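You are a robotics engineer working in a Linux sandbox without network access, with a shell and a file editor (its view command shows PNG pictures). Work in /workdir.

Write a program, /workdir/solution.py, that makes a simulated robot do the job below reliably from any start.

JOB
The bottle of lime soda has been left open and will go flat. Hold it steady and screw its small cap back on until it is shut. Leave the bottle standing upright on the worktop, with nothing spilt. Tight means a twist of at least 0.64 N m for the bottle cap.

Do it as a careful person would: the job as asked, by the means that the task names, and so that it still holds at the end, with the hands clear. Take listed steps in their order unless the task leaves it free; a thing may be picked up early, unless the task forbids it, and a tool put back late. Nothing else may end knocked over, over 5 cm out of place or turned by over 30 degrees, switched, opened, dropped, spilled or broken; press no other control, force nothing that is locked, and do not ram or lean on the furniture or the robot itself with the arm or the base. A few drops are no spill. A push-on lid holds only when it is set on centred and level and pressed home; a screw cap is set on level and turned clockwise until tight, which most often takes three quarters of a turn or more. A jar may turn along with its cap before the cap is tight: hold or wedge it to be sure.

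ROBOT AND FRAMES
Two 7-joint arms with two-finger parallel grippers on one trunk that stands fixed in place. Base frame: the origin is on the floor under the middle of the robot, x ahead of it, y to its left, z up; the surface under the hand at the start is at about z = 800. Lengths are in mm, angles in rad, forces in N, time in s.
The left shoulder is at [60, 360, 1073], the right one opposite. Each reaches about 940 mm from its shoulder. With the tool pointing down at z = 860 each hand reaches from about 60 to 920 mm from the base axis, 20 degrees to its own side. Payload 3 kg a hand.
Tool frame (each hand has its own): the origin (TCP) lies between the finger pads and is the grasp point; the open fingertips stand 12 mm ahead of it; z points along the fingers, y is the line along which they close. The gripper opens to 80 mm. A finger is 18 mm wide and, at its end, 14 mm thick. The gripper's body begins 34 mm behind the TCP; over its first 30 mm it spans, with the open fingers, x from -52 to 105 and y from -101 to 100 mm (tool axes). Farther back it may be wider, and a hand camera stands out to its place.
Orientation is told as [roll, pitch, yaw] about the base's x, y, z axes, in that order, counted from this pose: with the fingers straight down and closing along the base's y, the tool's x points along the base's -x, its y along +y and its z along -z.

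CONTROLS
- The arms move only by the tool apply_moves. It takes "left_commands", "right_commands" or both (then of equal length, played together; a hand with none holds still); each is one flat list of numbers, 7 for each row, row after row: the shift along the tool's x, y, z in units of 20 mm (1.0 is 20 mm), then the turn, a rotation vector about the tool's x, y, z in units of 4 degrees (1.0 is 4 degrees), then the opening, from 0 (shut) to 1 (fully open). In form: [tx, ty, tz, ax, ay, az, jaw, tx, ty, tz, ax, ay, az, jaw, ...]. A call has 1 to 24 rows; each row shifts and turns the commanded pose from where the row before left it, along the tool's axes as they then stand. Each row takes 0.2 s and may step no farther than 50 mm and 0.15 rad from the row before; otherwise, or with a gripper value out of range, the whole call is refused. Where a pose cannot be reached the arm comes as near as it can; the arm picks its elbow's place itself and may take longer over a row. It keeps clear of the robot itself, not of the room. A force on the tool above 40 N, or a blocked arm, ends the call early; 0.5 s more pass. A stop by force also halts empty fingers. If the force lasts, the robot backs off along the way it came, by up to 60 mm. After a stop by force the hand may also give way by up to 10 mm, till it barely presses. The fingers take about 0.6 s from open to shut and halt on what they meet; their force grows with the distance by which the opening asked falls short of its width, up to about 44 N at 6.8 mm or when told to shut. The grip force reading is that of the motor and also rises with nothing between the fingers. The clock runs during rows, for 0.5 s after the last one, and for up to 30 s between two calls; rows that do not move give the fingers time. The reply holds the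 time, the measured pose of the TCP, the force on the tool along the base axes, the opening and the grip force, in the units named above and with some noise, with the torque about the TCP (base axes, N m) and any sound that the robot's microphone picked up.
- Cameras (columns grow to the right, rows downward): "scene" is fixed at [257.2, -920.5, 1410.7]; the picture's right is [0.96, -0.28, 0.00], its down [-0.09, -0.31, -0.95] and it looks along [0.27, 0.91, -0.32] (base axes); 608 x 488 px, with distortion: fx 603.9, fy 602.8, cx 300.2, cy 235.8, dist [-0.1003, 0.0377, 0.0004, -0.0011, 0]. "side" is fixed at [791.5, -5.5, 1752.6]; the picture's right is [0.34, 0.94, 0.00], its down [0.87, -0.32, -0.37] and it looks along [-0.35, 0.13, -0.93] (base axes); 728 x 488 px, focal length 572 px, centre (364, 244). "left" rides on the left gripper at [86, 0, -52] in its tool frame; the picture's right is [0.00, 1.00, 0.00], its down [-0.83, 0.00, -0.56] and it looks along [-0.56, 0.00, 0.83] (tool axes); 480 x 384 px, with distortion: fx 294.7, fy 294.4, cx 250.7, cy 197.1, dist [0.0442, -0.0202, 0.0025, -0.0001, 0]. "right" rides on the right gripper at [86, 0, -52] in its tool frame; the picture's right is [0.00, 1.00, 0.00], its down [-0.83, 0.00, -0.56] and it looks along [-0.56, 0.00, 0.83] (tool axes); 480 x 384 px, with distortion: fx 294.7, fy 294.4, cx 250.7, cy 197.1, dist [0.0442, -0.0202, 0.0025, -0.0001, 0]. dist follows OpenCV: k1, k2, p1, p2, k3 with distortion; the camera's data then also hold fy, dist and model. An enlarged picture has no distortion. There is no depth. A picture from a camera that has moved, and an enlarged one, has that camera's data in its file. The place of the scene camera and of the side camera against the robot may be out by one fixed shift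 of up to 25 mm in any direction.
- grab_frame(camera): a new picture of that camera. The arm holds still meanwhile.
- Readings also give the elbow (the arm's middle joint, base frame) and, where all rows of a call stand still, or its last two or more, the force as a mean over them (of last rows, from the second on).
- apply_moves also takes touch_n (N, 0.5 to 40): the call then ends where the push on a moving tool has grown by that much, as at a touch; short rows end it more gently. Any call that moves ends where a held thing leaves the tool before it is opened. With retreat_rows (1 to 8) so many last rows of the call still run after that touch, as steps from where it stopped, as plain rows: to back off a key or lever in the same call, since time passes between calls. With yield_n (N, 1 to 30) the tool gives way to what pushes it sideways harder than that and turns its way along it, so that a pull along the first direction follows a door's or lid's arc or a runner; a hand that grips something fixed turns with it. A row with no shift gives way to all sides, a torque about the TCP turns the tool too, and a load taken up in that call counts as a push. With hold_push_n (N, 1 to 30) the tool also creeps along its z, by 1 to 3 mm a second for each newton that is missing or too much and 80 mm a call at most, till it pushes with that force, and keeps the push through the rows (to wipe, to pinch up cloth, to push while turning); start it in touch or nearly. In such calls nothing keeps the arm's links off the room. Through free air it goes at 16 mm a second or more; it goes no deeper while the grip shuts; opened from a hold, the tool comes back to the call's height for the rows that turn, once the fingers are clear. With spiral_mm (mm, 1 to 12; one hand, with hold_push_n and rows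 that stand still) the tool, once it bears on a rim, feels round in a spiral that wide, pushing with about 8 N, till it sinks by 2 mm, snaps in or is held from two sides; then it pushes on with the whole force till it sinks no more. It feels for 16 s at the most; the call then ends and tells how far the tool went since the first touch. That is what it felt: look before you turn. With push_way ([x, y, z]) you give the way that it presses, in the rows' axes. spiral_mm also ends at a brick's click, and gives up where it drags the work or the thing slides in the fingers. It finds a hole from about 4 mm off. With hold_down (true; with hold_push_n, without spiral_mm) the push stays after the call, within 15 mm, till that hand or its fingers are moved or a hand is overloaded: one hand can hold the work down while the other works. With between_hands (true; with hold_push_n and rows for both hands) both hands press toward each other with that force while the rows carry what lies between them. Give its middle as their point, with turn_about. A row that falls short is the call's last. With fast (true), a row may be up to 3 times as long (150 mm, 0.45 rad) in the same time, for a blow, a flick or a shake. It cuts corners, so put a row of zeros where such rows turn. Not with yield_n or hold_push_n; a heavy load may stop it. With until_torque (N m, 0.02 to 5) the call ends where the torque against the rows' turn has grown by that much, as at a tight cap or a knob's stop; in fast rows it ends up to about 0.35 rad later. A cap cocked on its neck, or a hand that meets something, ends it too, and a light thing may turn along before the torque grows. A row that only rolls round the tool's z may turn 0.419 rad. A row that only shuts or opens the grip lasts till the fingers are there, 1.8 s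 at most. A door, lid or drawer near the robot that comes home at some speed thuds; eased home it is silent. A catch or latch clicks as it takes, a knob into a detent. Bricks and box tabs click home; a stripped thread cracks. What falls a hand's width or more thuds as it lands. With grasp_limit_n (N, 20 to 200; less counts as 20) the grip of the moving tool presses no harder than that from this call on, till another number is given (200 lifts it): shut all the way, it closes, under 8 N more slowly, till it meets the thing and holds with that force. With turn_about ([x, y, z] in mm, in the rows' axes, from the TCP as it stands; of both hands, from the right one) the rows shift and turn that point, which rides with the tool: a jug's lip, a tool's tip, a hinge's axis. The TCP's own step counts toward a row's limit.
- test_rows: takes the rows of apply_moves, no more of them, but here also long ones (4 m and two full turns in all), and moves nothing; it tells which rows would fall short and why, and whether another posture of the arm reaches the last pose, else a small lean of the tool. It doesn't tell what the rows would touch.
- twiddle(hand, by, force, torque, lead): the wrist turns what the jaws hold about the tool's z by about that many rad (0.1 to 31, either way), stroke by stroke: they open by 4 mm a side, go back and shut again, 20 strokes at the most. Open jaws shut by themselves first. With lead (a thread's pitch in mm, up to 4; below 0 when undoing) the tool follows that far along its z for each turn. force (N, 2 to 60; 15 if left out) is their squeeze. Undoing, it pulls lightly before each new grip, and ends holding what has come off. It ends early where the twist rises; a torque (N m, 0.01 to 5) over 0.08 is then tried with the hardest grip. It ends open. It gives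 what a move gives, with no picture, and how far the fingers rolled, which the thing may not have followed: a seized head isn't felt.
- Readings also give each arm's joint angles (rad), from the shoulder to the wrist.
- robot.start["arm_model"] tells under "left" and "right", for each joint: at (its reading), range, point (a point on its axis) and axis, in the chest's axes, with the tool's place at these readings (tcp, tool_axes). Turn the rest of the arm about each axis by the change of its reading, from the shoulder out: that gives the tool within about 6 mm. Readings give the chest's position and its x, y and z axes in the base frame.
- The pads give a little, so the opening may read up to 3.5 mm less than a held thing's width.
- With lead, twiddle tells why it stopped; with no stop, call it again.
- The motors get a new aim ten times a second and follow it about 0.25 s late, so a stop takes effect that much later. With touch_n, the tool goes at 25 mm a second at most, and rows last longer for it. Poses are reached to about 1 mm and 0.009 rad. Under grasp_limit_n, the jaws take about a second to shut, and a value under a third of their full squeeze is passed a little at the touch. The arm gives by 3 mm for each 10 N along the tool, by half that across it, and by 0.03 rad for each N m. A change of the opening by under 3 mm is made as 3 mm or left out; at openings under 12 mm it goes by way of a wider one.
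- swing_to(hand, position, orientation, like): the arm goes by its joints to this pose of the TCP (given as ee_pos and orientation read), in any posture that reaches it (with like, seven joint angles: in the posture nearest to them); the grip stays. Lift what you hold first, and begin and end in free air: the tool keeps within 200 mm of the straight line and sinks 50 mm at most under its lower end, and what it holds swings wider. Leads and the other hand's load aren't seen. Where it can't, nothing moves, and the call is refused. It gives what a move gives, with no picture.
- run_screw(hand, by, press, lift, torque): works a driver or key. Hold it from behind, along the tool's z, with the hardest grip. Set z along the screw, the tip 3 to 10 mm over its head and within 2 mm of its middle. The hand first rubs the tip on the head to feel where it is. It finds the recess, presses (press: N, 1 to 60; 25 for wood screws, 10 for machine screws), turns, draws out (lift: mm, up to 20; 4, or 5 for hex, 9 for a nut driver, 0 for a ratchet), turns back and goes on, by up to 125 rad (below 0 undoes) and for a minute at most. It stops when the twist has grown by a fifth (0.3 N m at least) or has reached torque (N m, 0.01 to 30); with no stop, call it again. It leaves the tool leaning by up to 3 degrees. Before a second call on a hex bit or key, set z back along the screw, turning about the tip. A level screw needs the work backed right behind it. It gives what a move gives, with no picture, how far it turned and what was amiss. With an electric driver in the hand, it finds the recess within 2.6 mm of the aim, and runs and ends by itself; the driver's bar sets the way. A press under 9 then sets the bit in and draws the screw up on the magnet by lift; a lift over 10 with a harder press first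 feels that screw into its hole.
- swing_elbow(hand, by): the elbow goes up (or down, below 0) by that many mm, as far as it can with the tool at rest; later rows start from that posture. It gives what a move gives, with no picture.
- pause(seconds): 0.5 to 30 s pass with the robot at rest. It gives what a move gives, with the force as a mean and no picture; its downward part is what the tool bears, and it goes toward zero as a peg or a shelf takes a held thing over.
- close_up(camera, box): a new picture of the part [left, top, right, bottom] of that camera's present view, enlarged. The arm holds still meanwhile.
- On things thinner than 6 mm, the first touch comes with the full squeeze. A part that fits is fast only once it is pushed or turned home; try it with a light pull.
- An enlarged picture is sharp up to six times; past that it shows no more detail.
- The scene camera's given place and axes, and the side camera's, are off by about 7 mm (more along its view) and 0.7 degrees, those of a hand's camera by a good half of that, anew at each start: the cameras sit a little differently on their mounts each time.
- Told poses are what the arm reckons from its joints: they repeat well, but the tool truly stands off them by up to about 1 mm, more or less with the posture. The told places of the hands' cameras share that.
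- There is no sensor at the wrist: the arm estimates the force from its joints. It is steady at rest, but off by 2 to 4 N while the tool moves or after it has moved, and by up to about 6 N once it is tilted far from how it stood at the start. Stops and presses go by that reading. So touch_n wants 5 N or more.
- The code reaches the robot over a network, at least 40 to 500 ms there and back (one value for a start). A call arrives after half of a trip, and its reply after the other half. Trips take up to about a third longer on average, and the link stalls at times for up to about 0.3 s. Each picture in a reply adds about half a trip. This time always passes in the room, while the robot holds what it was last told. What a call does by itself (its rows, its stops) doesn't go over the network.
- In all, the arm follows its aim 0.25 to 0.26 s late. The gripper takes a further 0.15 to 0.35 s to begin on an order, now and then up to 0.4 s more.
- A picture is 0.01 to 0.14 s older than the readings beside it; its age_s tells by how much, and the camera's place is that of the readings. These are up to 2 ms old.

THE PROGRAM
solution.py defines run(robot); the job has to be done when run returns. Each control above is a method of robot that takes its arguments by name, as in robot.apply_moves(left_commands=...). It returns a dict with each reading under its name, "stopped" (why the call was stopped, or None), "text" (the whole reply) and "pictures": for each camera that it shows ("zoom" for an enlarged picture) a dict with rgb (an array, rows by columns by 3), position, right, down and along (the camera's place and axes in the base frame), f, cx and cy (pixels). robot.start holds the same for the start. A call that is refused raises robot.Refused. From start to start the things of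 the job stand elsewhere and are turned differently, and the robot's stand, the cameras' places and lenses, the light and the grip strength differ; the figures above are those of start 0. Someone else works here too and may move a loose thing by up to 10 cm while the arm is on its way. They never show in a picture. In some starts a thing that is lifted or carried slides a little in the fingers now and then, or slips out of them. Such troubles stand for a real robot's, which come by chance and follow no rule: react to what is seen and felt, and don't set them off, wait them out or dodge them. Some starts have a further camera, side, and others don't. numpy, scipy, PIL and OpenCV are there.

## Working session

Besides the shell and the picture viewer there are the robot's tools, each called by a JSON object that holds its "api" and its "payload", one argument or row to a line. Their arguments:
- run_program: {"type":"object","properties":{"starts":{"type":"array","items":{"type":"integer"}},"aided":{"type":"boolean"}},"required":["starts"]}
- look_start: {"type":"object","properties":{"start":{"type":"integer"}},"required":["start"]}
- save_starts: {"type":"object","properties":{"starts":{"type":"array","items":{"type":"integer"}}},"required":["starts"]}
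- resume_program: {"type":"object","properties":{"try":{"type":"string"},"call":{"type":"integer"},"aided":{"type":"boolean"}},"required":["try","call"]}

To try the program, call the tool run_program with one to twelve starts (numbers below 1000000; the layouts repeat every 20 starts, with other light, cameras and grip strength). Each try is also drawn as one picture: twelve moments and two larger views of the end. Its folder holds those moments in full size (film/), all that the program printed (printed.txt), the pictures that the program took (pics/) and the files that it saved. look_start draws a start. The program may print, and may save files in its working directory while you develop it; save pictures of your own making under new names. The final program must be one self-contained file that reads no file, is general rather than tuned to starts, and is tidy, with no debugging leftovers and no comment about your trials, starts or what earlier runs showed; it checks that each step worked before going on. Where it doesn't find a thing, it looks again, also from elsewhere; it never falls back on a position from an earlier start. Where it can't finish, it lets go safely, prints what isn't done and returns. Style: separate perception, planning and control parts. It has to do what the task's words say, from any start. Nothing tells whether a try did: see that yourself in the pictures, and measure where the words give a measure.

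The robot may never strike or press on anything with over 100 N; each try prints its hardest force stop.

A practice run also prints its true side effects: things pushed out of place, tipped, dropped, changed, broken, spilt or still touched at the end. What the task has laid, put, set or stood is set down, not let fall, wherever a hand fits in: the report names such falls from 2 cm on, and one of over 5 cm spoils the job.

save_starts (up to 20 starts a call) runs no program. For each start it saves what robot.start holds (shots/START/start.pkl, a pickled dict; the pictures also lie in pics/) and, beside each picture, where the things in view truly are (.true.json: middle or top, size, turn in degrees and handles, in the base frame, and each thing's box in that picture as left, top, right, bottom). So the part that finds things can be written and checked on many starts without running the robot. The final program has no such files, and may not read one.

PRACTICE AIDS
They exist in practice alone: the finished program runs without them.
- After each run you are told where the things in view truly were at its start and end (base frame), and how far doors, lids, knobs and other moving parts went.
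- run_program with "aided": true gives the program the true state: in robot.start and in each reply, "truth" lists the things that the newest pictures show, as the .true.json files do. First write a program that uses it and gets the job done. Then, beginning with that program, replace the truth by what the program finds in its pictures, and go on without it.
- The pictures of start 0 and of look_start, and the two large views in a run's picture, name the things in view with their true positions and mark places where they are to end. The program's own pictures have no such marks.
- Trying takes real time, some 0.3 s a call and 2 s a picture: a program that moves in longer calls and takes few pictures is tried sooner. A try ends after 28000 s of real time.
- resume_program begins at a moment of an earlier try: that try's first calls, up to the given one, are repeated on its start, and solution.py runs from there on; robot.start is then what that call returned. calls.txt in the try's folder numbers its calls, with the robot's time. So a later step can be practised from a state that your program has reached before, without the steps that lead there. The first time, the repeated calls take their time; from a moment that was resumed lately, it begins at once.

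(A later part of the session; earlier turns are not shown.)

```bash
cd /workdir; cat src/10_head.py src/15_dims.py src/20_geom.py src/30_view.py
```

```text
"""Screws the cap back onto an open soda bottle with two arms.

One hand holds the bottle from the side, and first brings it within the other arm's reach if need be.
The other hand picks the cap up from above, sets it on the neck and turns it until the twist shows it tight.
The parts of this file: dimensions, geometry, perception, planning, control, and the job's steps.
Lengths are in mm, angles in rad, forces in N and torques in N m; places are in the base frame.
"""
from dataclasses import dataclass

import cv2
import numpy as np
from scipy import ndimage
from scipy.optimize import least_squares
from scipy.spatial.transform import Rotation

# ------------------------------------------------------------------ dimensions

WORKTOP = 800.0                 # its rough height; each thing's own height is taken from the pictures
HANDS = ("left", "right")

# The bottle, with heights counted from its foot. The ring is the white one that stays on the neck.
BOTTLE_RADIUS, BOTTLE_HEIGHT = 32.0, 214.0
BOTTLE_FACETS = 12              # its wall is not quite round to the touch
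LABEL_RADIUS = 32.3
LABEL_BANDS = ((81.2, 95.4), (137.1, 142.3))
RING_OUTER, RING_INNER, RING_LOW, RING_TOP = 15.2, 13.1, 195.2, 198.7

# The cap, with heights counted from its open edge. Its top edge is rounded, so its outline is a little lower.
CAP_RADIUS, CAP_HEIGHT = 15.7, 16.0
CAP_CROWN_RADIUS, CAP_CROWN_HEIGHT = 15.35, 15.5
CAP_BELOW = 14.4                # its open edge, from the TCP of a hand whose fingertips just clear the worktop
CAP_SEATED, CAP_SHUT = 206.5, 201.0     # its open edge over the bottle's foot: just set on, and screwed down
THREAD_LEAD = 2.9
TIGHT = 0.64
# ------------------------------------------------------------------ geometry

UP = np.array([0.0, 0.0, 1.0])
FINGERS_DOWN = np.diag([-1.0, 1.0, -1.0])


def unit(v):
    return v / np.linalg.norm(v, axis=-1, keepdims=True)


def turn(axis, angle):
    """The matrix of a turn about a unit axis."""
    x, y, z = axis
    k = np.array([[0.0, -z, y], [z, 0.0, -x], [-y, x, 0.0]])
    return np.eye(3) + np.sin(angle) * k + (1.0 - np.cos(angle)) * k @ k


def levelling(axis):
    """The matrix of the least turn that sets a nearly upright axis upright."""
    return Rotation.from_rotvec(np.cross(axis, UP)).as_matrix()


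def bearing(v):
    return float(np.arctan2(v[1], v[0]))


def way(heading):
    return np.array([np.cos(heading), np.sin(heading), 0.0])


def wrapped(angle):
    return np.arctan2(np.sin(angle), np.cos(angle))


def at_height(place, z):
    return np.array([place[0], place[1], z], float)


def apart(a, b):
    """The distance between places, seen from above."""
    return np.linalg.norm(np.asarray(a)[..., :2] - np.asarray(b)[..., :2], axis=-1)


def axes_of(orientation):
    """The tool's axes for a roll, pitch and yaw."""
    return Rotation.from_euler("xyz", orientation).as_matrix() @ FINGERS_DOWN


def orientation_of(axes):
    """The roll, pitch and yaw of the tool's axes; with the fingers level, where they are ambiguous, the roll is 0."""
    spin = axes @ FINGERS_DOWN
    upright = np.hypot(spin[2, 1], spin[2, 2])
    roll = np.arctan2(spin[2, 1], spin[2, 2]) if upright > 1e-6 else 0.0
    yaw = bearing(np.cross(spin @ turn([1.0, 0.0, 0.0], -roll)[:, 1], UP))
    return [float(roll), float(np.arctan2(-spin[2, 0], upright)), float(yaw)]


def from_above(heading, lean=0.0):
    """Tool axes with the fingers down, or leaning forward, and the camera looking toward the heading."""
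    return turn(UP, heading) @ turn([0.0, 1.0, 0.0], -lean) @ FINGERS_DOWN


def from_side(heading):
    """Tool axes with the fingers level toward the heading and the camera on top."""
    return np.column_stack([UP, np.cross(way(heading), UP), way(heading)])


# ------------------------------------------------------------------ perception: pictures and outlines

WHITE, PURPLE = 0, 1


@dataclass
class Mount:
    """A hand camera's place, and its right, down and along as rows, in the tool frame."""
    position: np.ndarray
    axes: np.ndarray

    @staticmethod
    def as_told(picture, tcp, tool):
        axes = Rotation.from_matrix([picture["right"], picture["down"], picture["along"]]).as_matrix()
        return Mount((np.array(picture["position"]) - tcp) @ tool, axes @ tool)

    def corrected(self, error):
        """The mount after a shift and a turn, both in the camera's axes."""
        return Mount(self.position + error[:3] @ self.axes, Rotation.from_rotvec(error[3:]).as_matrix() @ self.axes)


class View:
    """A picture from a hand's camera, with the poses of the tool and of the camera."""

    def __init__(self, picture, mount, tcp, tool):
        self.rgb = np.asarray(picture["rgb"], np.float32)
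        self.tcp, self.tool = tcp, tool
        self.position, self.axes = tcp + tool @ mount.position, mount.axes @ tool.T
        self.focal = np.array([picture["f"], picture.get("fy", picture["f"])], float)
        self.centre = np.array([picture["cx"], picture["cy"]], float)
        self.dist = np.asarray(picture.get("dist", np.zeros(5)), float)
        self.size = np.array(self.rgb.shape[1::-1])
        red, green, blue = cv2.split(cv2.GaussianBlur(self.rgb, (0, 0), 1.0))
        self.channels = np.stack([self.rgb.min(axis=2),
                                  400.0 * (np.minimum(red, blue) - green) / (red + green + blue + 40.0)])

    def project(self, points):
        """Columns and rows of points; those behind the camera fall far outside the picture."""
        local = (np.asarray(points, float) - self.position) @ self.axes.T
        depth = np.maximum(local[..., 2], 1e-3)
        x, y = np.clip(local[..., 0] / depth, -9, 9), np.clip(local[..., 1] / depth, -9, 9)
        k1, k2, p1, p2, k3 = self.dist
        r2 = np.minimum(x * x + y * y, 1.5)
        radial = 1.0 + k1 * r2 + k2 * r2 ** 2 + k3 * r2 ** 3
        bent = np.stack([x * radial + 2 * p1 * x * y + p2 * (r2 + 2 * x * x),
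                         y * radial + 2 * p2 * x * y + p1 * (r2 + 2 * y * y)], axis=-1)
        return np.where(local[..., 2:] > 1.0, bent * self.focal + self.centre, -1e4)

    def on_level(self, pixel, z):
        """Where the ray through a pixel meets the height z, or None."""
        flat = (np.asarray(pixel, float) - self.centre) / self.focal
        x, y = cv2.undistortPoints(flat.reshape(1, 1, 2), np.eye(3), self.dist)[0, 0]
        ray = np.array([x, y, 1.0]) @ self.axes
        reach = (z - self.position[2]) / ray[2] if abs(ray[2]) > 0.05 else -1.0
        return self.position + reach * ray if reach > 0 else None

    def shows(self, pixels, border=3):
        return np.all((pixels >= border) & (pixels < self.size - border), axis=-1)

    def pixels_per_mm(self, point):
        return self.focal[0] / max((point - self.position) @ self.axes[2], 1.0)


@dataclass
class Outline:
    """Points on a thing's edges, the edges' directions, points on their stronger side, and the channel to use."""
    points: np.ndarray
    tangents: np.ndarray
    inner: np.ndarray
    channel: np.ndarray

    @staticmethod
    def join(*parts):
        return Outline(*(np.concatenate([getattr(part, name) for part in parts])
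                         for name in ("points", "tangents", "inner", "channel")))

    def placed(self, origin, axes=np.eye(3)):
        return Outline(self.points @ axes.T + origin, self.tangents @ axes.T,
                       self.inner @ axes.T + origin, self.channel)

    def seen_in(self, view):
        """The points' pixels and the unit normals toward the stronger side."""
        pixels = view.project(self.points)
        along = view.project(self.points + 0.1 * self.tangents) - pixels
        normals = along[:, ::-1] * [1.0, -1.0] / (np.linalg.norm(along, axis=1, keepdims=True) + 1e-9)
        side = np.sum(normals * (view.project(self.inner) - pixels), axis=1)
        return pixels, normals * np.where(side < 0, -1.0, 1.0)[:, None]


def line_edge(start, end, inward, count, channel=WHITE):
    points = np.linspace(start, end, count)
    tangent = unit(np.subtract(end, start, dtype=float))
    return Outline(points, np.tile(tangent, (count, 1)), points + inward, np.full(count, channel))


def arc_edge(radius, z, angles, inward, channel=WHITE):
    """Part of a circle about the z axis; inward is the step (outward, up) to the stronger side."""
    out = np.column_stack([np.cos(angles), np.sin(angles), np.zeros(len(angles))])
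    points = radius * out + z * UP
    return Outline(points, np.cross(UP, out), points + inward[0] * out + inward[1] * UP,
                   np.full(len(angles), channel))


def flank_edges(radius, low, high, eye, count, channel=WHITE):
    """The two sides of a cylinder about the z axis, as seen from the eye."""
    half = np.arccos(min(radius / max(np.hypot(eye[0], eye[1]), 1e-6), 1.0))
    outs = [way(bearing(eye) + side * half) for side in (-1, 1)]
    return Outline.join(*(line_edge(radius * out + low * UP, radius * out + high * UP, -out, count, channel)
                          for out in outs))


@dataclass
class Fit:
    """What was fitted, and the share of its edge points that the picture bears out."""
    values: object
    support: float


def sample(layers, channel, pixels):
    index = np.broadcast_to(channel.reshape((-1,) + (1,) * (pixels.ndim - 2)), pixels.shape[:-1])
    return ndimage.map_coordinates(layers, [index, pixels[..., 1], pixels[..., 0]], order=1, mode="nearest")


def slope_across(view, channel, pixels, normals, blur):
    """How fast each point's channel rises along its normal, at an array of pixels for each point."""
    layers = ndimage.gaussian_filter(view.channels, (0, blur, blur))
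    step = normals[:, None, :]
    rise = sample(layers, channel, pixels + step) - sample(layers, channel, pixels - step)
    return rise * view.shows(pixels)


def best_overlay(view, outline, reach):
    """The outline's pixels, shifted by up to reach mm and scaled a little so as to lie best on the edges."""
    pixels, normals = outline.seen_in(view)
    reach = reach * view.pixels_per_mm(outline.points.mean(axis=0))
    stride = max(reach / 20.0, 1.0)
    steps = np.arange(-reach, reach + 0.1, stride)
    shifts = np.stack(np.meshgrid(steps, steps), axis=-1).reshape(-1, 1, 2)
    middle = pixels.mean(axis=0)
    trials = np.concatenate([middle + scale * (pixels - middle) + shifts for scale in np.linspace(0.91, 1.09, 7)])
    slope = slope_across(view, outline.channel, trials.transpose(1, 0, 2), normals, max(stride, 1.2))
    return trials[np.argmax(np.tanh(slope / 15.0).sum(axis=0))]


def nearest_edges(view, channel, pixels, normals, reach):
    """For each point, the distance along its normal to the clearest edge within reach, and that edge's slope."""
    steps = np.arange(-reach, reach + 0.01, 0.25)
    slope = slope_across(view, channel, pixels[:, None] + steps[:, None] * normals[:, None], normals, 1.0)
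    peak = np.zeros(slope.shape, bool)
    peak[:, 1:-1] = (slope[:, 1:-1] >= slope[:, :-2]) & (slope[:, 1:-1] > slope[:, 2:])
    best = np.argmax(slope * peak * np.exp(-0.5 * (steps / reach) ** 2), axis=1)
    return steps[best], (slope * peak)[np.arange(len(best)), best]


def fit_outline(view, shape, guess, spread, reach):
    """Fits shape(values), an Outline, to the edges in a view.

    The values start at guess and are held to it as far as spread says; the outline may lie off by reach mm.
    """
    guess, spread = np.asarray(guess, float), np.asarray(spread, float)
    outline = shape(guess)
    pixels, normals = best_overlay(view, outline, reach), outline.seen_in(view)[1]
    values = guess
    for search, softness in ((6.0, 50.0), (6.0, 1.5), (4.0, 1.0), (2.5, 0.7)):
        offset, slope = nearest_edges(view, outline.channel, pixels, normals, search)
        edges = pixels + offset[:, None] * normals
        weights = np.sqrt(np.clip(slope / 20.0, 0.0, 1.0))

        def cost(trial):
            miss = np.sum((view.project(shape(trial).points) - edges) * normals, axis=1)
            return np.concatenate([weights * softness * np.arctan(miss / softness), (trial - guess) / spread])

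        values = least_squares(cost, values, x_scale=spread, max_nfev=15).x
        pixels, normals = shape(values).seen_in(view)
    slack = max(1.5, 0.45 * view.pixels_per_mm(outline.points.mean(axis=0)))
    borne_out = (np.abs(np.sum((pixels - edges) * normals, axis=1)) < slack) & (slope > 4.0)
    return Fit(values, float(borne_out.mean()))
```

```bash
cd /workdir; cat src/40_things.py
```

```text
# ------------------------------------------------------------------ perception: the things

def finger_outline(width):
    """The edges of the white plates on the fingers at that opening, in the tool frame."""
    front, tip, heel = 9.0, 10.4, -5.2
    inner, outer, step, knee = width / 2 + np.array([9.1, 14.0, 7.7, 15.4])
    return Outline.join(*(edge for s in (-1.0, 1.0) for edge in (
        line_edge([front, s * inner, heel + 2], [front, s * inner, tip - 1.5], [0, s, 0], 14),
        line_edge([front, s * outer, heel + 2], [front, s * outer, tip - 3], [0, -s, 0], 10),
        line_edge([front, s * (inner + 1.2), tip], [front, s * (outer - 2), tip], [0, 0, -1], 6),
        line_edge([front - 2, s * step, heel], [3 - front, s * step, heel], [0, s, 0], 12),
        line_edge([front, s * (knee + 1), heel - 1.5], [front, s * (knee + 4.7), heel - 7], [0, -s, 0], 8))))


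def cap_outline(eye):
    """The silhouette of a cap whose open edge is centred on the origin; eye is the camera in that frame."""
    half = np.arccos(min(CAP_RADIUS / max(np.hypot(eye[0], eye[1]), 1e-6), 1.0))
    near = bearing(eye) + np.linspace(-1, 1, 24) * (half - 0.15)
    far = bearing(eye) + np.pi + np.linspace(-1, 1, 28) * (np.pi - half - 0.1)
    return Outline.join(arc_edge(CAP_RADIUS, 0.0, near, (-1.0, 0.5)),
                        arc_edge(CAP_CROWN_RADIUS, CAP_CROWN_HEIGHT, far, (-1.0, -0.5)),
                        flank_edges(CAP_RADIUS, 3.0, 12.0, eye, 6))


def ring_outline(eye, whole):
    """The edges of the neck's ring, seen from above; unless whole, only the half that a cap over it leaves."""
    near = bearing(eye) + np.linspace(-1.3, 1.3, 24)
    parts = [arc_edge(RING_OUTER, RING_LOW, near, (-1.0, 0.5)), arc_edge(RING_INNER, RING_TOP, near, (1.0, 0.0))]
    if whole:
        parts.append(arc_edge(RING_OUTER, RING_TOP, bearing(eye) + np.linspace(1.6, 2 * np.pi - 1.6, 28), (-1, -0.5)))
    return Outline.join(*parts)


def label_outline(eye):
    """The edges of the label's purple bands and of its white middle, for a bottle whose foot is at the origin."""
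    near = bearing(eye) + np.linspace(-1.1, 1.1, 13)
    parts = [flank_edges(LABEL_RADIUS, LABEL_BANDS[0][1] + 4, LABEL_BANDS[1][0] - 4, eye, 10),
             flank_edges(LABEL_RADIUS, LABEL_BANDS[0][0] + 3, LABEL_BANDS[0][1] - 3, eye, 4, PURPLE)]
    for low, high in LABEL_BANDS:
        parts += [arc_edge(LABEL_RADIUS, low, near, (0.0, 1.0), PURPLE),
                  arc_edge(LABEL_RADIUS, high, near, (0.0, -1.0), PURPLE)]
    return Outline.join(*parts)


def fit_mount_error(view, width):
    """The shift and turn by which a camera sits off from the view's pose, judged by the open fingers in it."""
    fingers = finger_outline(width)

    def shape(error):
        spin = Rotation.from_rotvec(error[3:] @ view.axes).as_matrix()
        return fingers.placed(view.position + spin @ (view.tcp - view.position - error[:3] @ view.axes), spin @ view.tool)

    return fit_outline(view, shape, np.zeros(6), [3.0, 3.0, 4.0, 0.008, 0.008, 0.012], 12.0)


def fit_upright(view, outline, place, rise, reach):
    """Fits the place of an upright round thing, given as outline(eye); its height may be off by about rise."""
    return fit_outline(view, lambda at: outline(view.position - at).placed(at), place, [reach, reach, rise], reach)


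def fit_neck(view, foot, whole=False):
    return fit_upright(view, lambda eye: ring_outline(eye, whole), foot, 0.02, 6.0)


def fit_capped_neck(view, foot):
    """Fits x and y of the neck, and the height of the cap's open edge over the bottle's foot."""
    def shape(values):
        neck = np.array([values[0], values[1], foot[2]])
        edge = neck + values[2] * UP
        ring = arc_edge(RING_OUTER, RING_LOW, bearing(view.position - neck) + np.linspace(-1.2, 1.2, 30), (-1.0, 0.5))
        return Outline.join(ring.placed(neck), cap_outline(view.position - edge).placed(edge))

    fits = [fit_outline(view, shape, [foot[0], foot[1], height], [6.0, 6.0, 2.0], 8.0)
            for height in (CAP_SHUT, CAP_SEATED)]
    return max(fits, key=lambda fit: fit.support)


@dataclass
class LooseCap:
    """A cap on the worktop: the place under its middle, and the way that its closed end faces."""
    place: np.ndarray
    crown: np.ndarray

    @property
    def is_flat(self):
        return abs(self.crown[2]) > 0.5

    @property
    def is_upright(self):
        return self.crown[2] > 0.5

    @property
    def middle(self):
        return self.place + (CAP_HEIGHT / 2 if self.is_flat else CAP_RADIUS) * UP

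    def facing(self, eye):
        """The same cap, taken to have its closed end toward the eye."""
        return LooseCap(self.place, self.crown * np.copysign(1.0, self.crown @ (eye - self.middle)))

    def frame(self):
        """The middle of its open edge, and its axes."""
        across = np.array([0.0, 1.0, 0.0]) if self.is_flat else np.cross(UP, self.crown)
        return self.middle - CAP_HEIGHT / 2 * self.crown, np.column_stack([np.cross(across, self.crown), across, self.crown])

    def points(self, margin=0.0):
        edge, own = self.frame()
        return cylinder_points(-margin * UP, CAP_RADIUS + margin, CAP_HEIGHT + 2 * margin) @ own.T + edge


def fit_loose_cap(view, guess, reach):
    """Fits a LooseCap to its silhouette, which doesn't tell its ends apart: they stay as in the guess."""
    seen = guess.facing(view.position)

    def cap_of(values):
        return LooseCap(at_height(values, guess.place[2]), turn(UP, values[2]) @ seen.crown)

    def shape(values):
        edge, own = cap_of(values).frame()
        return cap_outline((view.position - edge) @ own).placed(edge, own)

    fit = fit_outline(view, shape, [guess.place[0], guess.place[1], 0.0], [reach, reach, 0.3], reach)
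    cap = cap_of(fit.values)
    return Fit(LooseCap(cap.place, cap.crown * (seen.crown @ guess.crown)), fit.support)


def with_ends_told(view, cap):
    """The cap the right way round: its open end shows as a bright rim round a darker hollow."""
    seen = cap.facing(view.position)
    edge, own = seen.frame()

    def brightness(radii):
        rings = [arc_edge(radius, CAP_HEIGHT, np.linspace(0, 2 * np.pi, 36), (0, 0)).placed(edge, own) for radius in radii]
        return np.array([sample(view.channels, ring.channel, view.project(ring.points)) for ring in rings])

    rim, inside = brightness((13.5, 14.2, 14.9)).max(axis=0), brightness((5.0, 8.0, 11.0)).mean(axis=0)
    print("hollow %.2f" % np.mean(inside / rim), "cos %.2f" % (seen.crown @ unit(view.position - seen.middle)))  # dbg
    return LooseCap(cap.place, -seen.crown) if np.mean(inside / rim) < 0.88 else seen


@dataclass
class HeldCap:
    """Where the middle of a held cap's open edge lies in the tool frame, and its tilt about the line of the grip."""
    x: float
    y: float
    z: float
    tilt: float

    def edge(self, tcp, axes):
        return tcp + axes @ [self.x, self.y, self.z]

    def axes(self, axes):
        return axes @ turn([0.0, 1.0, 0.0], self.tilt) @ FINGERS_DOWN

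    def pose_at(self, edge, heading):
        """The tool's pose that holds the cap level there."""
        axes = from_above(heading) @ turn([0.0, 1.0, 0.0], -self.tilt)
        return edge - axes @ [self.x, self.y, self.z], axes


def fit_held_cap(view):
    def shape(values):
        cap = HeldCap(*values)
        edge, own = cap.edge(view.tcp, view.tool), cap.axes(view.tool)
        return cap_outline((view.position - edge) @ own).placed(edge, own)

    return fit_outline(view, shape, [0.0, 0.0, CAP_BELOW, 0.0], [3.0, 1.0, 2.0, 0.1], 6.0)


@dataclass
class HeldBottle:
    """A bottle in a level hand, in the tool frame: the point that it swings about, and the middle of its ring."""
    pivot: np.ndarray
    ring: np.ndarray

    @property
    def axis(self):
        return unit(self.ring - self.pivot)

    @property
    def length(self):
        return np.linalg.norm(self.ring - self.pivot)


def fit_held_bottle(view, held):
    """Fits the middle of the ring, for a bottle that may have slid down in the fingers and swung between them."""
    def shape(ring):
        own = levelling(view.tool @ unit(ring - held.pivot)).T
        foot = view.tcp + view.tool @ ring - RING_TOP * own[:, 2]
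        return ring_outline((view.position - foot) @ own, True).placed(foot, own)

    fits = []
    for slide in (0.0, 7.0, 14.0):
        fits.append(fit_outline(view, shape, held.ring - slide * held.axis, [5.0, 5.0, 5.0], 10.0))
        if fits[-1].support > 0.8:
            break
    return max(fits, key=lambda fit: fit.support)


def spot_bottle(view):
    """The foot of the place on the worktop that best explains the purple in a picture, or None."""
    purple = view.channels[PURPLE]
    rows, columns = np.nonzero(ndimage.binary_opening(purple > np.median(purple) + 25.0, np.ones((2, 2))))
    feet = []
    for index in np.linspace(0, len(rows) - 1, min(len(rows), 60)).astype(int):
        point = view.on_level((columns[index], rows[index]), WORKTOP + np.mean(LABEL_BANDS[0]))
        if point is not None:
            facing = bearing(point - view.position)
            feet += [at_height(point + LABEL_RADIUS * way(facing + side), WORKTOP) for side in (-0.8, 0.0, 0.8)]
    if not feet:
        return None
    feet = np.array(feet)
    toward = np.arctan2(*(view.position - feet)[:, 1::-1].T)[:, None] + np.linspace(-1.0, 1.0, 7)
    wall = feet[:, None] + LABEL_RADIUS * np.stack([np.cos(toward), np.sin(toward), 0 * toward], axis=-1)

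    def purple_at(z):
        pixels = view.project(wall + z * UP)
        values = sample(view.channels, np.full(len(feet), PURPLE), pixels) - np.median(purple)
        return np.mean(np.clip(values / 40.0, 0.0, 1.0) * view.shows(pixels), axis=1)

    lower, upper = (purple_at(np.mean(band)) for band in LABEL_BANDS)
    score = lower + 0.7 * upper - purple_at(np.mean(LABEL_BANDS) + 4.0) - purple_at(LABEL_BANDS[0][0] - 14.0)
    return feet[np.argmax(score)] if score.max() > 0.45 else None


def silhouette(view, points, grow=0):
    """A mask of the pixels within the points' convex hull."""
    mask = np.zeros(view.rgb.shape[:2], np.uint8)
    pixels = view.project(points)
    pixels = pixels[np.all(np.abs(pixels) < 5000, axis=1)].astype(np.int32)
    if len(pixels) > 2:
        cv2.fillConvexPoly(mask, cv2.convexHull(pixels), 1)
    return cv2.dilate(mask, np.ones((2 * grow + 1, 2 * grow + 1), np.uint8)) > 0


def cylinder_points(foot, radius, height):
    rim = arc_edge(radius, 0.0, np.linspace(0, 2 * np.pi, 24, endpoint=False), (0, 0)).points + foot
    return np.concatenate([rim, rim + height * UP])


def bottle_mask(view, foot):
    return silhouette(view, np.concatenate([cylinder_points(foot, BOTTLE_RADIUS + 4, 165.0),
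                                            cylinder_points(foot, RING_OUTER + 4, BOTTLE_HEIGHT)]), 5)


def finger_mask(view):
    """A mask of the pixels that the hand's own open fingers take up."""
    corners = np.array([[x, y, z] for x in (-12, 12) for y, z in ((37, 14), (57, 14), (37, -30), (80, -30))], float)
    return np.any([silhouette(view, corners * [1, s, 1] @ view.tool.T + view.tcp, 7) for s in (-1, 1)], axis=0)


def cap_guesses(view, blob, pixel):
    """The caps that would look most like a blob round that pixel, one flat and some on their sides, and how like."""
    scored = []
    for crown in [UP] + [way(heading) for heading in np.radians(np.arange(0.0, 180.0, 15.0))]:
        middle = view.on_level(pixel, LooseCap(WORKTOP * UP, crown).middle[2])
        if middle is None or np.linalg.norm(middle - view.position) > 1000.0:
            return [], 0.0
        cap = LooseCap(at_height(middle, WORKTOP), crown)
        expected = silhouette(view, cap.points())
        scored.append((np.sum(expected & blob) / np.sum(expected | blob), cap))
    scored[1:] = sorted(scored[1:], key=lambda entry: -entry[0])[:4]
    return [cap for _, cap in scored], max(overlap for overlap, _ in scored)


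def spot_caps(view, hidden):
    """For each white blob of about the cap's size, the likeliest first, the guesses of how the cap lies there."""
    white = cv2.GaussianBlur(view.channels[WHITE], (0, 0), 1.0)
    ground = float(np.percentile(white, 35))
    found = []
    for threshold in (ground + 30.0, ground + 60.0, ground + 100.0):
        _, labels, stats, middles = cv2.connectedComponentsWithStats((white > threshold).astype(np.uint8))
        areas = stats[:, cv2.CC_STAT_AREA]
        for index in np.flatnonzero((areas >= 40) & (areas < 3000)):
            blob = labels == index
            colour = view.rgb[blob].mean(axis=0)
            if colour.min() > 0.68 * colour.max() and hidden[blob].mean() < 0.6:
                found.append(cap_guesses(view, blob, middles[index]))
    spots = []
    for guesses, overlap in sorted(found, key=lambda entry: -entry[1]):
        if overlap > 0.58 and all(apart(guesses[0].place, other[0].place) > CAP_RADIUS for other in spots):
            spots.append(guesses)
    return spots


def busy_pixels(view, valid):
    """A mask of what is not bare worktop: brighter, coloured, or with fine edges as clear glass has."""
    soft = cv2.GaussianBlur(view.rgb, (0, 0), 1.5)
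    shade = soft.mean(axis=2)
    ground = np.median(soft[valid & (shade <= np.percentile(shade[valid], 70))], axis=0)
    tone = np.log((soft + 0.5 * ground + 8.0) / (1.5 * ground + 8.0))
    unlike = (tone.mean(axis=2) > 0.75) | (np.ptp(tone, axis=2) > 0.35)
    grey = np.log(view.rgb.mean(axis=2) + 0.5 * ground.mean() + 5.0)
    detail = cv2.GaussianBlur(grey, (0, 0), 0.9) - cv2.GaussianBlur(grey, (0, 0), 1.8)
    energy = np.sqrt(cv2.GaussianBlur(detail ** 2, (0, 0), 2.5))
    edgy = (energy > 2.1 * np.median(energy[valid & ~unlike])) & valid
    span = 2 * int(0.05 * view.focal[0]) + 1
    disc = cv2.getStructuringElement(cv2.MORPH_ELLIPSE, (span, span))
    padded = np.pad(edgy.astype(np.uint8), span)
    return unlike | (cv2.morphologyEx(padded, cv2.MORPH_CLOSE, disc)[span:-span, span:-span] > 0)


class WorktopMap:
    """Where the worktop is bare and where something stands on it, the bottle and the cap aside."""
    CELL = 5.0
    CORNER = np.array([300.0, -700.0])
    SHAPE = (180, 280)

    def __init__(self, views, bottle, cap):
        cells = np.stack(np.indices(self.SHAPE), axis=-1) * self.CELL + self.CORNER
        cells = np.concatenate([cells, np.full(self.SHAPE + (1,), WORKTOP)], axis=-1)
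        seen, busy = np.zeros(self.SHAPE), np.zeros(self.SHAPE)
        for view in views:
            valid = ~finger_mask(view) & ~bottle_mask(view, bottle)
            pixels = view.project(cells)
            column, row = np.moveaxis(np.clip(np.round(pixels), 0, view.size - 1).astype(int), -1, 0)
            usable = view.shows(pixels, 8) & valid[row, column]
            seen += usable
            busy += usable & busy_pixels(view, valid)[row, column]
        taken = ndimage.binary_opening(busy > 0.55 * seen)
        if cap is not None:
            taken &= apart(cells, cap.place) > 45.0
        bare = ~taken & ((seen > 0) | (apart(cells, bottle) < 130.0))
        labels, _ = ndimage.label(ndimage.binary_opening(bare, iterations=2))
        bare = labels == np.argmax(np.bincount(labels[labels > 0], minlength=2))
        hull = np.zeros(self.SHAPE, np.uint8)
        cv2.fillConvexPoly(hull, cv2.convexHull(np.argwhere(bare & (seen > 0))[:, ::-1].astype(np.int32)), 1)
        behind_edge = np.maximum.accumulate(hull, axis=0) > 0
        things = taken & ndimage.binary_erosion(behind_edge, iterations=5, border_value=1)
        self._room = ndimage.distance_transform_edt(bare & behind_edge) * self.CELL
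        self._gap = ndimage.distance_transform_edt(~things) * self.CELL

    def _read(self, table, places):
        index = (np.asarray(places, float)[..., :2] - self.CORNER) / self.CELL
        return ndimage.map_coordinates(table, np.moveaxis(np.atleast_2d(index), -1, 0), order=1, mode="nearest")

    def room(self, places):
        """The radius of bare worktop around each place."""
        return self._read(self._room, places)

    def gap(self, places):
        """The distance from each place to the nearest thing on the worktop."""
        return self._read(self._gap, places)
```

```bash
cd /workdir; cat src/50_plan.py
```

```text
# ------------------------------------------------------------------ planning

TRAVEL_HEIGHT = WORKTOP + 420.0     # for the TCP; clear of all that stands on the worktop
THING_HEIGHT = 100.0                # taken for every thing on the map
HOLD_HEIGHT, CARRY_HEIGHT = 88.0, 138.0     # where the bottle is gripped: below the turning hand, or above things
BOTTLE_AHEAD = 4.0                  # of the TCP, so that the bottle clears the palm
SIDE_STANDOFF = 160.0               # where the approach to the bottle begins
CARRY_LEG = 22.0                    # so short that a bottle whose foot drags all the way still doesn't topple
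NECK_HOVER = BOTTLE_HEIGHT + 50.0
TIPPING_LEANS = ((-0.82, 0.58), (-0.82, 0.2), (-0.45, 0.58))    # any farther and the hand meets the worktop
SIDE_POSTURE = np.array([-0.66, 0.77, 0.91, 2.33, 2.43, 0.99, -0.27])
TOP_POSTURE = np.array([0.3, 0.4, 0.0, 1.5, 0.0, 1.25, 0.0])
HAND_BALLS = np.array([[0, y, -67, 33] for y in (-70, -35, 0, 35, 70)]
                      + [[0, s * y, z, 14] for s in (-1, 1) for y, z in ((47, 0), (54, -22))]
                      + [[0, 0, -120, 46], [0, 0, -190, 56], [86, 0, -52, 26], [48, 0, -75, 22], [-24, 0, -66, 30]], float)


class ArmModel:
    """An arm's joints as the robot tells them: where they put the tool, and which posture reaches a pose."""

    def __init__(self, start, name):
        model = start["arm_model"][name]
        chest, frame = np.array(start["chest position"]), np.array(start["chest axes"])
        self.rest = np.array(model["at"])
        self.low, self.high = np.array(model["range"]).T
        self.low[3] = 0.7           # a straighter elbow gains no reach and controls badly
        self.points = np.array(model["point"]) @ frame + chest
        self.directions = unit(np.array(model["axis"]) @ frame)
        self.tcp = np.array(model["tcp"]) @ frame + chest
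        self.axes = Rotation.from_matrix((np.array(model["tool_axes"]) @ frame).T).as_matrix()
        self.shoulder = self.points[0]
        self.side = np.sign(self.shoulder[1])
        self.roll_sense = np.sign(self.directions[6] @ self.axes[:, 2])

    def forward(self, joints):
        """The TCP, the tool's axes, and a point on and the direction of each joint's axis."""
        rotation, shift, points, directions = np.eye(3), np.zeros(3), [], []
        for point, direction, angle in zip(self.points, self.directions, joints - self.rest):
            points.append(rotation @ point + shift)
            directions.append(rotation @ direction)
            rotation = rotation @ turn(direction, angle)
            shift = points[-1] - rotation @ point
        return rotation @ self.tcp + shift, rotation @ self.axes, np.array(points), np.array(directions)

    def solve(self, place, axes, joints):
        """A posture near the given one that reaches the pose, or None."""
        for _ in range(40):
            tcp, now, points, directions = self.forward(joints)
            miss = np.concatenate([(place - tcp) / 300.0, Rotation.from_matrix(axes @ now.T).as_rotvec()])
            if np.linalg.norm(miss) < 2e-3:
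                return joints
            jacobian = np.vstack([np.cross(directions, tcp - points).T / 300.0, directions.T])
            step = jacobian.T @ np.linalg.solve(jacobian @ jacobian.T + 1e-3 * np.eye(6), miss)
            joints = np.clip(joints + step * min(1.0, 0.5 / np.abs(step).max()), self.low + 0.08, self.high - 0.08)
        return None

    def follow(self, poses, kind):
        """The postures along poses, the first of the same kind as the given posture; None if one is out of reach."""
        swing = bearing(poses[0][0] - self.shoulder) - bearing(self.forward(kind)[0] - self.shoulder)
        postures = [kind + np.eye(7)[0] * swing * self.directions[0][2]]
        for place, axes in poses:
            postures.append(self.solve(place, axes, postures[-1]))
            if postures[-1] is None:
                return None
        return postures[1:]

    def raised(self, joints):
        """The posture at the travel height over that one's pose, drawn in if the arm is too short; or None."""
        place, axes = self.forward(joints)[:2]
        inward = unit(at_height(self.shoulder - place, 0.0))
        for back in (0.0, 40.0, 80.0, 120.0, 160.0):
            posture = self.solve(at_height(place, TRAVEL_HEIGHT) + back * inward, axes, joints)
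            if posture is not None and posture[3] > self.low[3] + 0.2:
                return posture
        return None

    def strain(self, joints):
        """A cost that grows as joints come near their limits."""
        return 60.0 * np.exp(-np.minimum(joints - self.low, self.high - joints) / 0.2).sum()

    def balls(self, joints):
        """Rows of centre and radius of balls that cover the hand, the wrist and the forearm."""
        tcp, axes, points, _ = self.forward(joints)
        forearm = np.column_stack([np.linspace(points[3], points[4], 5), [75, 62, 62, 68, 72]])
        return np.concatenate([hand_balls(tcp, axes), forearm])


@dataclass
class Scene:
    """The bottle's foot, the cap where it was last seen lying (None once it is on the neck), and the map."""
    bottle: np.ndarray
    cap: LooseCap
    ground: WorktopMap


@dataclass
class Grasp:
    """An arm, its tool's heading and lean, the postures at the grasp and high over its approach, and the cost."""
    arm: ArmModel
    heading: float
    lean: float
    joints: np.ndarray
    entry: np.ndarray
    cost: float


def hand_balls(tcp, axes):
    return np.column_stack([HAND_BALLS[:, :3] @ axes.T + tcp, HAND_BALLS[:, 3]])


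def bottle_balls(foot):
    return np.array([[*(foot + z * UP), r] for z, r in ((30, 35), (60, 35), (90, 35), (120, 35), (150, 35), (195, 24))])


def clearance(balls, others):
    between = np.linalg.norm(balls[:, None, :3] - others[None, :, :3], axis=-1)
    return np.min(between - balls[:, None, 3] - others[None, :, 3], initial=np.inf)


def crowding(balls, ground):
    """A cost for how far the balls reach into the space of the things on the map."""
    above = np.maximum(balls[:, 2] - WORKTOP - THING_HEIGHT, 0.0)
    radius = np.sqrt(np.maximum(balls[:, 3] ** 2 - above ** 2, 0.0))
    return 4.0 * np.max(np.maximum(radius + 30.0 - ground.gap(balls), 0.0) * (radius > 0))


def cheapest(options):
    return min((option for option in options if option is not None), key=lambda option: option.cost, default=None)


def side_pose(bottle, height, heading, back=0.0):
    return bottle + height * UP - (back + BOTTLE_AHEAD) * way(heading), from_side(heading)


def top_pose(cap, heading, lean, back=0.0):
    axes = from_above(heading, lean)
    return cap.place + (CAP_BELOW + 3.5 * abs(np.sin(lean))) * UP - back * axes[:, 2], axes


def plan_side_grasps(arm, bottle, height, ground):
    """The ways to grip the bottle from the side at that height, the cheapest first."""
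    grasps = []
    for slant in np.radians(np.arange(-20.0, 61.0, 10.0)):
        heading = bearing(bottle - arm.shoulder) - arm.side * slant
        poses = [side_pose(bottle, height, heading, back) for back in (0.0, SIDE_STANDOFF / 2, SIDE_STANDOFF)]
        postures = arm.follow(poses + [(at_height(poses[-1][0], TRAVEL_HEIGHT), poses[-1][1])], SIDE_POSTURE)
        if postures is not None:
            balls = np.concatenate([arm.balls(joints) for joints in postures[:-1]])
            if np.min(balls[:, 2] - balls[:, 3]) > WORKTOP + 20.0:
                cost = max(map(arm.strain, postures)) + crowding(balls, ground) + 20.0 * abs(slant - 0.3)
                grasps.append(Grasp(arm, heading, 0.0, postures[0], postures[-1], cost))
    return sorted(grasps, key=lambda grasp: grasp.cost)


def grip_headings(arm, cap, span):
    """The headings within that span of the arm's own from which the fingers close squarely on the cap."""
    ahead = bearing(cap.place - arm.shoulder)
    quarters = wrapped(bearing(cap.crown) - ahead + np.pi / 2 * np.arange(4))
    slants = np.radians(np.arange(-90.0, 91.0, 15.0)) if cap.is_flat else quarters
    return ahead + slants[np.abs(slants) <= span]


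def plan_top_grasp(arm, cap, headings, lean, obstacles, ground):
    """The cheapest way to grip the cap from those headings, with that lean, clear of the obstacles; or None."""
    grasps = []
    for heading in headings:
        poses = [top_pose(cap, heading, lean, back) for back in (0.0, 60.0, 120.0, 190.0, 250.0)]
        balls = np.concatenate([hand_balls(*pose) for pose in poses])
        room, slant = clearance(balls, obstacles), wrapped(heading - bearing(cap.place - arm.shoulder))
        if room > 15.0:
            cost = 2.0 * max(50.0 - room, 0.0) + 0.5 * crowding(balls, ground) + 10.0 * abs(slant)
            grasps.append((cost, heading, poses))
    for cost, heading, poses in sorted(grasps, key=lambda grasp: grasp[0])[:3]:
        postures = arm.follow(poses, TOP_POSTURE)
        entry = None if postures is None else arm.raised(postures[-1])
        if entry is not None and clearance(arm.balls(postures[0]), obstacles) > 15.0:
            return Grasp(arm, heading, lean, postures[0], entry, cost + arm.strain(postures[-1]) / 2)
    return None


def plan_pick(arm, scene, obstacles, lean=0.0):
    """The cheapest way to grip the cap with that lean, or None."""
    headings = grip_headings(arm, scene.cap, 1.6 if lean == 0.0 else 0.8)
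    return plan_top_grasp(arm, scene.cap, headings, lean, obstacles, scene.ground)


@dataclass
class Capping:
    """How one hand holds the bottle and the other gets at the cap, on the worktop or on the neck."""
    hold: Grasp
    pick: Grasp
    cost: float


def plan_capping(holder, turner, bottle, scene):
    """How to cap the bottle if it stood at that place, or None."""
    heading = bearing(bottle - turner.shoulder)
    over = turner.follow([(bottle + NECK_HOVER * UP, from_above(heading))], TOP_POSTURE)
    entry = None if over is None else turner.raised(over[0])
    if entry is None:
        return None
    plans = []
    for hold in plan_side_grasps(holder, bottle, HOLD_HEIGHT, scene.ground)[:4]:
        balls, cost = holder.balls(hold.joints), hold.cost + turner.strain(over[0])
        if scene.cap is None:
            return Capping(hold, Grasp(turner, heading, 0.0, over[0], entry, 0.0), cost)
        pick = plan_pick(turner, scene, np.concatenate([balls, bottle_balls(bottle)]))
        if pick is not None:
            plans.append(Capping(hold, pick, cost + pick.cost))
    return cheapest(plans)


def pairings(arms, scene):
    """Both ways to cast the arms as holder and turner; first the one whose turner is nearer to the cap."""
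    cap = scene.bottle if scene.cap is None else scene.cap.place
    return sorted([arms, arms[::-1]], key=lambda pair: apart(pair[1].shoulder, cap))


def plan_in_place(arms, scene):
    """The best way to cap the bottle where it stands, or None."""
    return cheapest(plan_capping(holder, turner, scene.bottle, scene) for holder, turner in pairings(arms, scene))


@dataclass
class Carry:
    """How the bottle is gripped for carrying, and the places and headings that it goes through."""
    grasp: Grasp
    stations: list
    cost: float


def bottle_route(start, end, scene):
    """The middle place of the best way for the bottle, straight or with one bend, and that way's cost."""
    offsets = np.arange(-160.0, 161.0, 20.0)
    bends = (start + end) / 2 + np.stack(np.meshgrid(offsets, offsets, [0.0]), axis=-1).reshape(-1, 3)
    ways = np.concatenate([np.linspace(start, bends, 12), np.linspace(bends, end, 12)])
    room = scene.ground.room(ways)
    if scene.cap is not None:
        room = np.minimum(room, apart(ways, scene.cap.place) - CAP_RADIUS)
    wanted = np.minimum(BOTTLE_RADIUS + 30.0, room[0] + 0.3 * apart(ways, start))
    costs = 0.3 * (apart(start, bends) + apart(bends, end)) + 8.0 * np.max(np.maximum(wanted - room, 0.0), axis=0)
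    costs += 0.02 * apart(bends, (start + end) / 2)
    return bends[np.argmin(costs)], costs.min()


def plan_carry(arm, grasps, end, scene):
    """How an arm that has these ways to grip the bottle brings it to the end place, or None."""
    arrivals = plan_side_grasps(arm, end, CARRY_HEIGHT, scene.ground) if grasps else []
    if not arrivals:
        return None
    grasp, arrival = grasps[0], arrivals[0]
    bend, cost = bottle_route(scene.bottle, end, scene)
    places = [place for a, b in ((scene.bottle, bend), (bend, end))
              for place in np.linspace(a, b, int(apart(a, b) / CARRY_LEG) + 2)[1:]]
    stations = list(zip(places, np.linspace(grasp.heading, arrival.heading, len(places) + 1)[1:]))
    postures = arm.follow([side_pose(place, CARRY_HEIGHT, heading) for place, heading in stations], grasp.joints)
    if postures is None:
        return None
    cost += grasp.cost + 0.5 * arrival.cost + max(crowding(arm.balls(joints), scene.ground) for joints in postures)
    return Carry(grasp, stations, cost)


def worktop_places():
    across, along = np.arange(450.0, 900.0, 20.0), np.arange(-400.0, 401.0, 20.0)
    return np.stack(np.meshgrid(across, along, [WORKTOP]), axis=-1).reshape(-1, 3)


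def plan_new_place(holder, turner, scene):
    """The carry to the place where the bottle is best capped, at the cost of both; None if there is no such place."""
    places = worktop_places()
    rough = (0.3 * apart(places, scene.bottle) + 3.0 * np.maximum(BOTTLE_RADIUS + 50.0 - scene.ground.room(places), 0)
             + 2.0 * np.maximum(apart(places, turner.shoulder) - 700.0, 0.0)
             + 1.0 * np.maximum(apart(places, holder.shoulder) - 760.0, 0.0))
    if scene.cap is not None:
        rough += 2.0 * np.maximum(150.0 - holder.side * (places[:, 1] - scene.cap.place[1]), 0.0)
    rough[scene.ground.room(places) < BOTTLE_RADIUS + 18.0] = np.inf
    grasps = {arm: plan_side_grasps(arm, scene.bottle, CARRY_HEIGHT, scene.ground) for arm in (holder, turner)}
    carries = []
    for attempt in range(12):
        if len(carries) >= 4 or not np.isfinite(rough.min()):
            break
        place = places[np.argmin(rough)]
        rough[apart(places, place) < 45.0] = np.inf
        capping = plan_capping(holder, turner, place, scene)
        carry = capping and cheapest(plan_carry(arm, grasps[arm], place, scene) for arm in grasps)
        if carry:
            carry.cost += capping.cost
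            carries.append(carry)
    return cheapest(carries)


def plan_better_place(arms, plan, scene):
    """A carry for the bottle if there is no plan for it where it stands, or a poor one and a better place."""
    if plan and plan.cost < 80.0:
        return None
    carry = next(filter(None, (plan_new_place(holder, turner, scene) for holder, turner in pairings(arms, scene))), None)
    return carry if carry and (plan is None or carry.cost < plan.cost) else None


def cap_is_ready(arms, scene):
    """Whether the cap is on the neck, or lies open end down where a hand can come straight down on it."""
    no_obstacles = np.empty((0, 4))
    return scene.cap is None or (scene.cap.is_upright and any(plan_pick(arm, scene, no_obstacles) for arm in arms))


@dataclass
class Tipping:
    """A grasp from above, and the leans at which the hand takes the cap and lets it go."""
    grasp: Grasp
    first: float
    last: float
    cost: float


def plan_tipping(arm, scene):
    """How to tip a cap over where it lies: from its crown onto its side, or from its side onto its edge; or None."""
    cap, obstacles, plans = scene.cap, bottle_balls(scene.bottle), []
    for heading in grip_headings(arm, cap, 1.8):
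        toward = 1.0 if cap.is_flat else cap.crown @ way(heading)
        grasp = plan_top_grasp(arm, cap, [heading], 0.0, obstacles, scene.ground) if abs(toward) > 0.9 else None
        for leans in (TIPPING_LEANS[:1] if cap.is_flat else TIPPING_LEANS) if grasp else ():
            postures = arm.follow([top_pose(cap, heading, lean) for lean in np.linspace(*leans, 5)[::-1]], grasp.joints)
            if postures is not None:
                balls = np.concatenate([arm.balls(joints) for joints in postures])
                if clearance(balls, obstacles) > 20.0 and crowding(balls, scene.ground) < 60.0:
                    cost = grasp.cost + max(map(arm.strain, postures)) - 40.0 * (leans[1] - leans[0])
                    plans.append(Tipping(grasp, *(leans if toward > 0 else leans[::-1]), cost))
    return cheapest(plans)


def plan_fetch(arms, scene):
    """A grasp with which to bring the cap to a better place, leaning no more than it has to; or None."""
    obstacles = bottle_balls(scene.bottle)
    grasps = (cheapest(plan_pick(arm, scene, obstacles, lean) for arm in arms) for lean in (0.0, 0.3, 0.55))
    return next(filter(None, grasps), None)


def plan_cap_place(arm, near, scene):
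    """A place with room all round for the cap, near the given one, in the arm's easy reach and on its side."""
    places = worktop_places()
    costs = (0.3 * apart(places, near) + 5.0 * np.maximum(100.0 - scene.ground.room(places), 0.0)
             + 1.0 * np.maximum(170.0 - scene.ground.gap(places), 0.0)
             + 2.0 * np.maximum(apart(places, arm.shoulder) - 630.0, 0.0)
             + 2.0 * np.maximum(260.0 - arm.side * (places[:, 1] - scene.bottle[1]), 0.0))
    return places[np.argmin(costs)]


def low_way_is_clear(tcp, axes, place, scene):
    """Whether a hand can go level to a place without meeting the bottle or coming nearer to other things."""
    stations = [hand_balls(at, axes) for at in np.linspace(tcp, at_height(place, tcp[2]), 10)]
    balls = np.concatenate(stations)
    return (clearance(balls, bottle_balls(scene.bottle)) > 15.0
            and crowding(balls, scene.ground) <= crowding(stations[0], scene.ground))
```

```bash
cd /workdir; cat src/60_control.py
```

```text
# ------------------------------------------------------------------ control

class Setback(Exception):
    """A step did not work out; the hands stand back and the job is taken up afresh."""


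class Impasse(Exception):
    """The job can't be finished, and no further attempt would help."""


class Hand:
    """One arm with its gripper and its camera. Both hands share the newest readings."""

    def __init__(self, robot, readings, name):
        self.robot, self.readings, self.name = robot, readings, name
        self.arm = ArmModel(readings, name)
        self.opening = 1.0
        self.picture = readings["pictures"][name]
        self.mount, self.mount_support = Mount.as_told(self.picture, self.place, self.axes), 0.0

    def reading(self, what):
        return np.array(self.readings[f"{self.name}_{what}"], float)

    @property
    def place(self):
        return self.reading("ee_pos")

    @property
    def axes(self):
        return axes_of(self.reading("orientation"))

    @property
    def joints(self):
        return self.reading("joint angles")

    @property
    def width(self):
        return float(self.reading("grip_width"))

    @property
    def twist(self):
        """The torque that works against a clockwise roll, with the arm's own bias in it."""
        return float(-self.reading("ft_torque") @ self.axes[:, 2])

    @property
    def heading(self):
        """Where the camera looks, for a hand whose fingers point down."""
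        return bearing(-self.axes[:, 0])

    @property
    def is_level(self):
        return abs(self.axes[2, 2]) < 0.5

    @property
    def is_high(self):
        return self.place[2] > TRAVEL_HEIGHT - 40.0

    def roll_room(self, sense):
        """How far the wrist can still roll about the tool's z: clockwise (1) or backward (-1)."""
        return abs((self.arm.high if sense * self.arm.roll_sense > 0 else self.arm.low)[6] - self.joints[6])

    def call(self, control, **arguments):
        try:
            reply = getattr(self.robot, control)(**arguments)
        except self.robot.Refused as refusal:
            raise Setback(f"{control} was refused: {refusal}") from None
        self.readings.update(reply)
        return reply

    def view_of(self, picture):
        return View(picture, self.mount, self.place, self.axes)

    def settle(self):
        """Lets the arm come to rest, so that its readings tell where the camera is."""
        self.call("pause", seconds=0.5)

    def whole_view(self):
        """A view of all that the camera sees; the open fingers in it tell how the camera truly sits."""
        self.settle()
        picture = self.call("grab_frame", camera=self.name)["pictures"][self.name]
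        fit = fit_mount_error(self.view_of(picture), self.width)
        if fit.support > max(self.mount_support + 0.05, 0.5):
            self.mount, self.mount_support = self.mount.corrected(fit.values), fit.support
        return self.view_of(picture)

    def part_view(self, box):
        reply = self.call("close_up", camera=self.name, box=[float(side) for side in box])
        return self.view_of(reply["pictures"]["zoom"])

    def close_up(self, points, zoom=6.0):
        """A view that takes in the points, enlarged by that much at the most."""
        self.settle()
        view = self.view_of(self.picture)
        pixels = view.project(points)
        low, high = pixels.min(axis=0), pixels.max(axis=0)
        half = view.size * np.clip(np.max((high - low + 8.0) / view.size), 1.0 / zoom, 1.0) / 2
        middle = np.clip((low + high) / 2, half, view.size - half)
        return self.part_view([*(middle - half), *(middle + half)])

    def play(self, steps, **options):
        """Plays steps (a shift and a turn in the tool's axes each); gives the reason of a stop, or None."""
        rows = [[*(shift / 20.0), *(np.degrees(spin) / 4.0), self.opening] for shift, spin in steps]
        for first in range(0, len(rows), 24):
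            commands = [float(value) for row in rows[first:first + 24] for value in row]
            stop = self.call("apply_moves", **{f"{self.name}_commands": commands}, **options)["stopped"]
            if stop:
                return stop
        return None

    def steps_to(self, place, axes, stride):
        """Equal steps to a pose. A turn smaller than the wrist's own play is left out: it would only overshoot."""
        shift = (place - self.place) @ self.axes
        spin = Rotation.from_matrix(self.axes.T @ axes).as_rotvec()
        spin *= np.linalg.norm(spin) > 0.012
        count = max(1, int(np.ceil(max(np.linalg.norm(shift), 280.0 * np.linalg.norm(spin)) / stride)))
        return [(shift @ Rotation.from_rotvec(spin * index / count).as_matrix() / count, spin / count)
                for index in range(count)]

    def is_at(self, place, axes, within):
        angle = Rotation.from_matrix(self.axes.T @ axes).magnitude()
        return np.linalg.norm(place - self.place) < within and angle < max(0.015, 0.01 * within)

    def move(self, place, axes=None, stride=35.0, within=3.0):
        """Goes straight to a pose through free air."""
        axes = self.axes if axes is None else axes
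        for _ in range(4):
            if self.is_at(place, axes, within):
                return
            stop = self.play(self.steps_to(place, axes, stride))
            if stop:
                raise Setback(f"the {self.name} hand was {stop}")
            if not self.is_at(place, axes, 15.0):
                break
        if not self.is_at(place, axes, within + 3.0):
            raise Setback(f"the {self.name} hand fell short of its aim")

    def feel(self, place, axes=None, stride=3.0, force=6.0):
        """Goes gently toward a pose, and tells whether it met something on the way."""
        stop = self.play(self.steps_to(place, self.axes if axes is None else axes, stride), touch_n=force)
        if stop and "as much as was asked" not in stop:
            raise Setback(f"the {self.name} hand was {stop}")
        return bool(stop)

    def lower_onto(self, z):
        """Lowers what is held until it bears on something, at about the TCP's height z or above."""
        for _ in range(3):
            before = self.place[2]
            touched = self.feel(at_height(self.place, z - 3.0))
            if not touched or self.place[2] < z + 1.0 or self.place[2] > before - 1.0:
                return

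    def draw_back(self):
        """Goes above the bottle's height: a level hand straight up, another one back along its fingers."""
        out = UP if self.is_level else -self.axes[:, 2]
        self.move(self.place + out / out[2] * max(WORKTOP + NECK_HOVER - self.place[2], 0.0), stride=25.0, within=10.0)

    def rise(self):
        """Goes up to the travel height; it draws in, if it has to, only once it is above the bottle."""
        if not self.is_high:
            self.draw_back()
            posture = self.arm.raised(self.joints)
            aim = self.place if posture is None else self.arm.forward(posture)[0]
            self.move(at_height(aim, TRAVEL_HEIGHT), within=15.0)

    def swing(self, posture):
        """Rises, and goes by its joints to a posture in free air."""
        self.rise()
        place, axes = self.arm.forward(posture)[:2]
        stop = self.call("swing_to", hand=self.name, position=place.tolist(), orientation=orientation_of(axes),
                         like=posture.tolist())["stopped"]
        if stop:
            raise Setback(f"the {self.name} hand's swing was {stop}")

    def wait_at(self, x, y, heading=0.0):
        """Goes with the fingers down to a place high over the worktop; y and heading count toward its own side."""
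        pose = np.array([x, self.arm.side * y, TRAVEL_HEIGHT]), from_above(self.arm.side * heading)
        if not self.is_at(*pose, 10.0):
            self.swing(self.arm.follow([pose], TOP_POSTURE)[0])

    def grip(self, opening, force=200.0):
        """Opens or shuts the fingers, and waits for them."""
        self.opening = opening
        self.play([(np.zeros(3), np.zeros(3))], grasp_limit_n=force)
        self.play([(np.zeros(3), np.zeros(3))])

    def roll(self, angle, stride, centre=None, lead=0.0, **options):
        """Turns clockwise about the tool's z, or the upright through a centre, and sinks by the lead for each turn.

        Gives the reason of a stop, or None.
        """
        axis = UP if centre is None else -UP @ self.axes
        offset = np.zeros(3) if centre is None else (centre - self.place) @ self.axes
        count = max(1, int(np.ceil(abs(angle) / stride)))
        part = angle / count
        shift = offset - turn(axis, part) @ offset + axis * lead * part / (2 * np.pi)
        return self.play([(shift, axis * part)] * count, **options)
```

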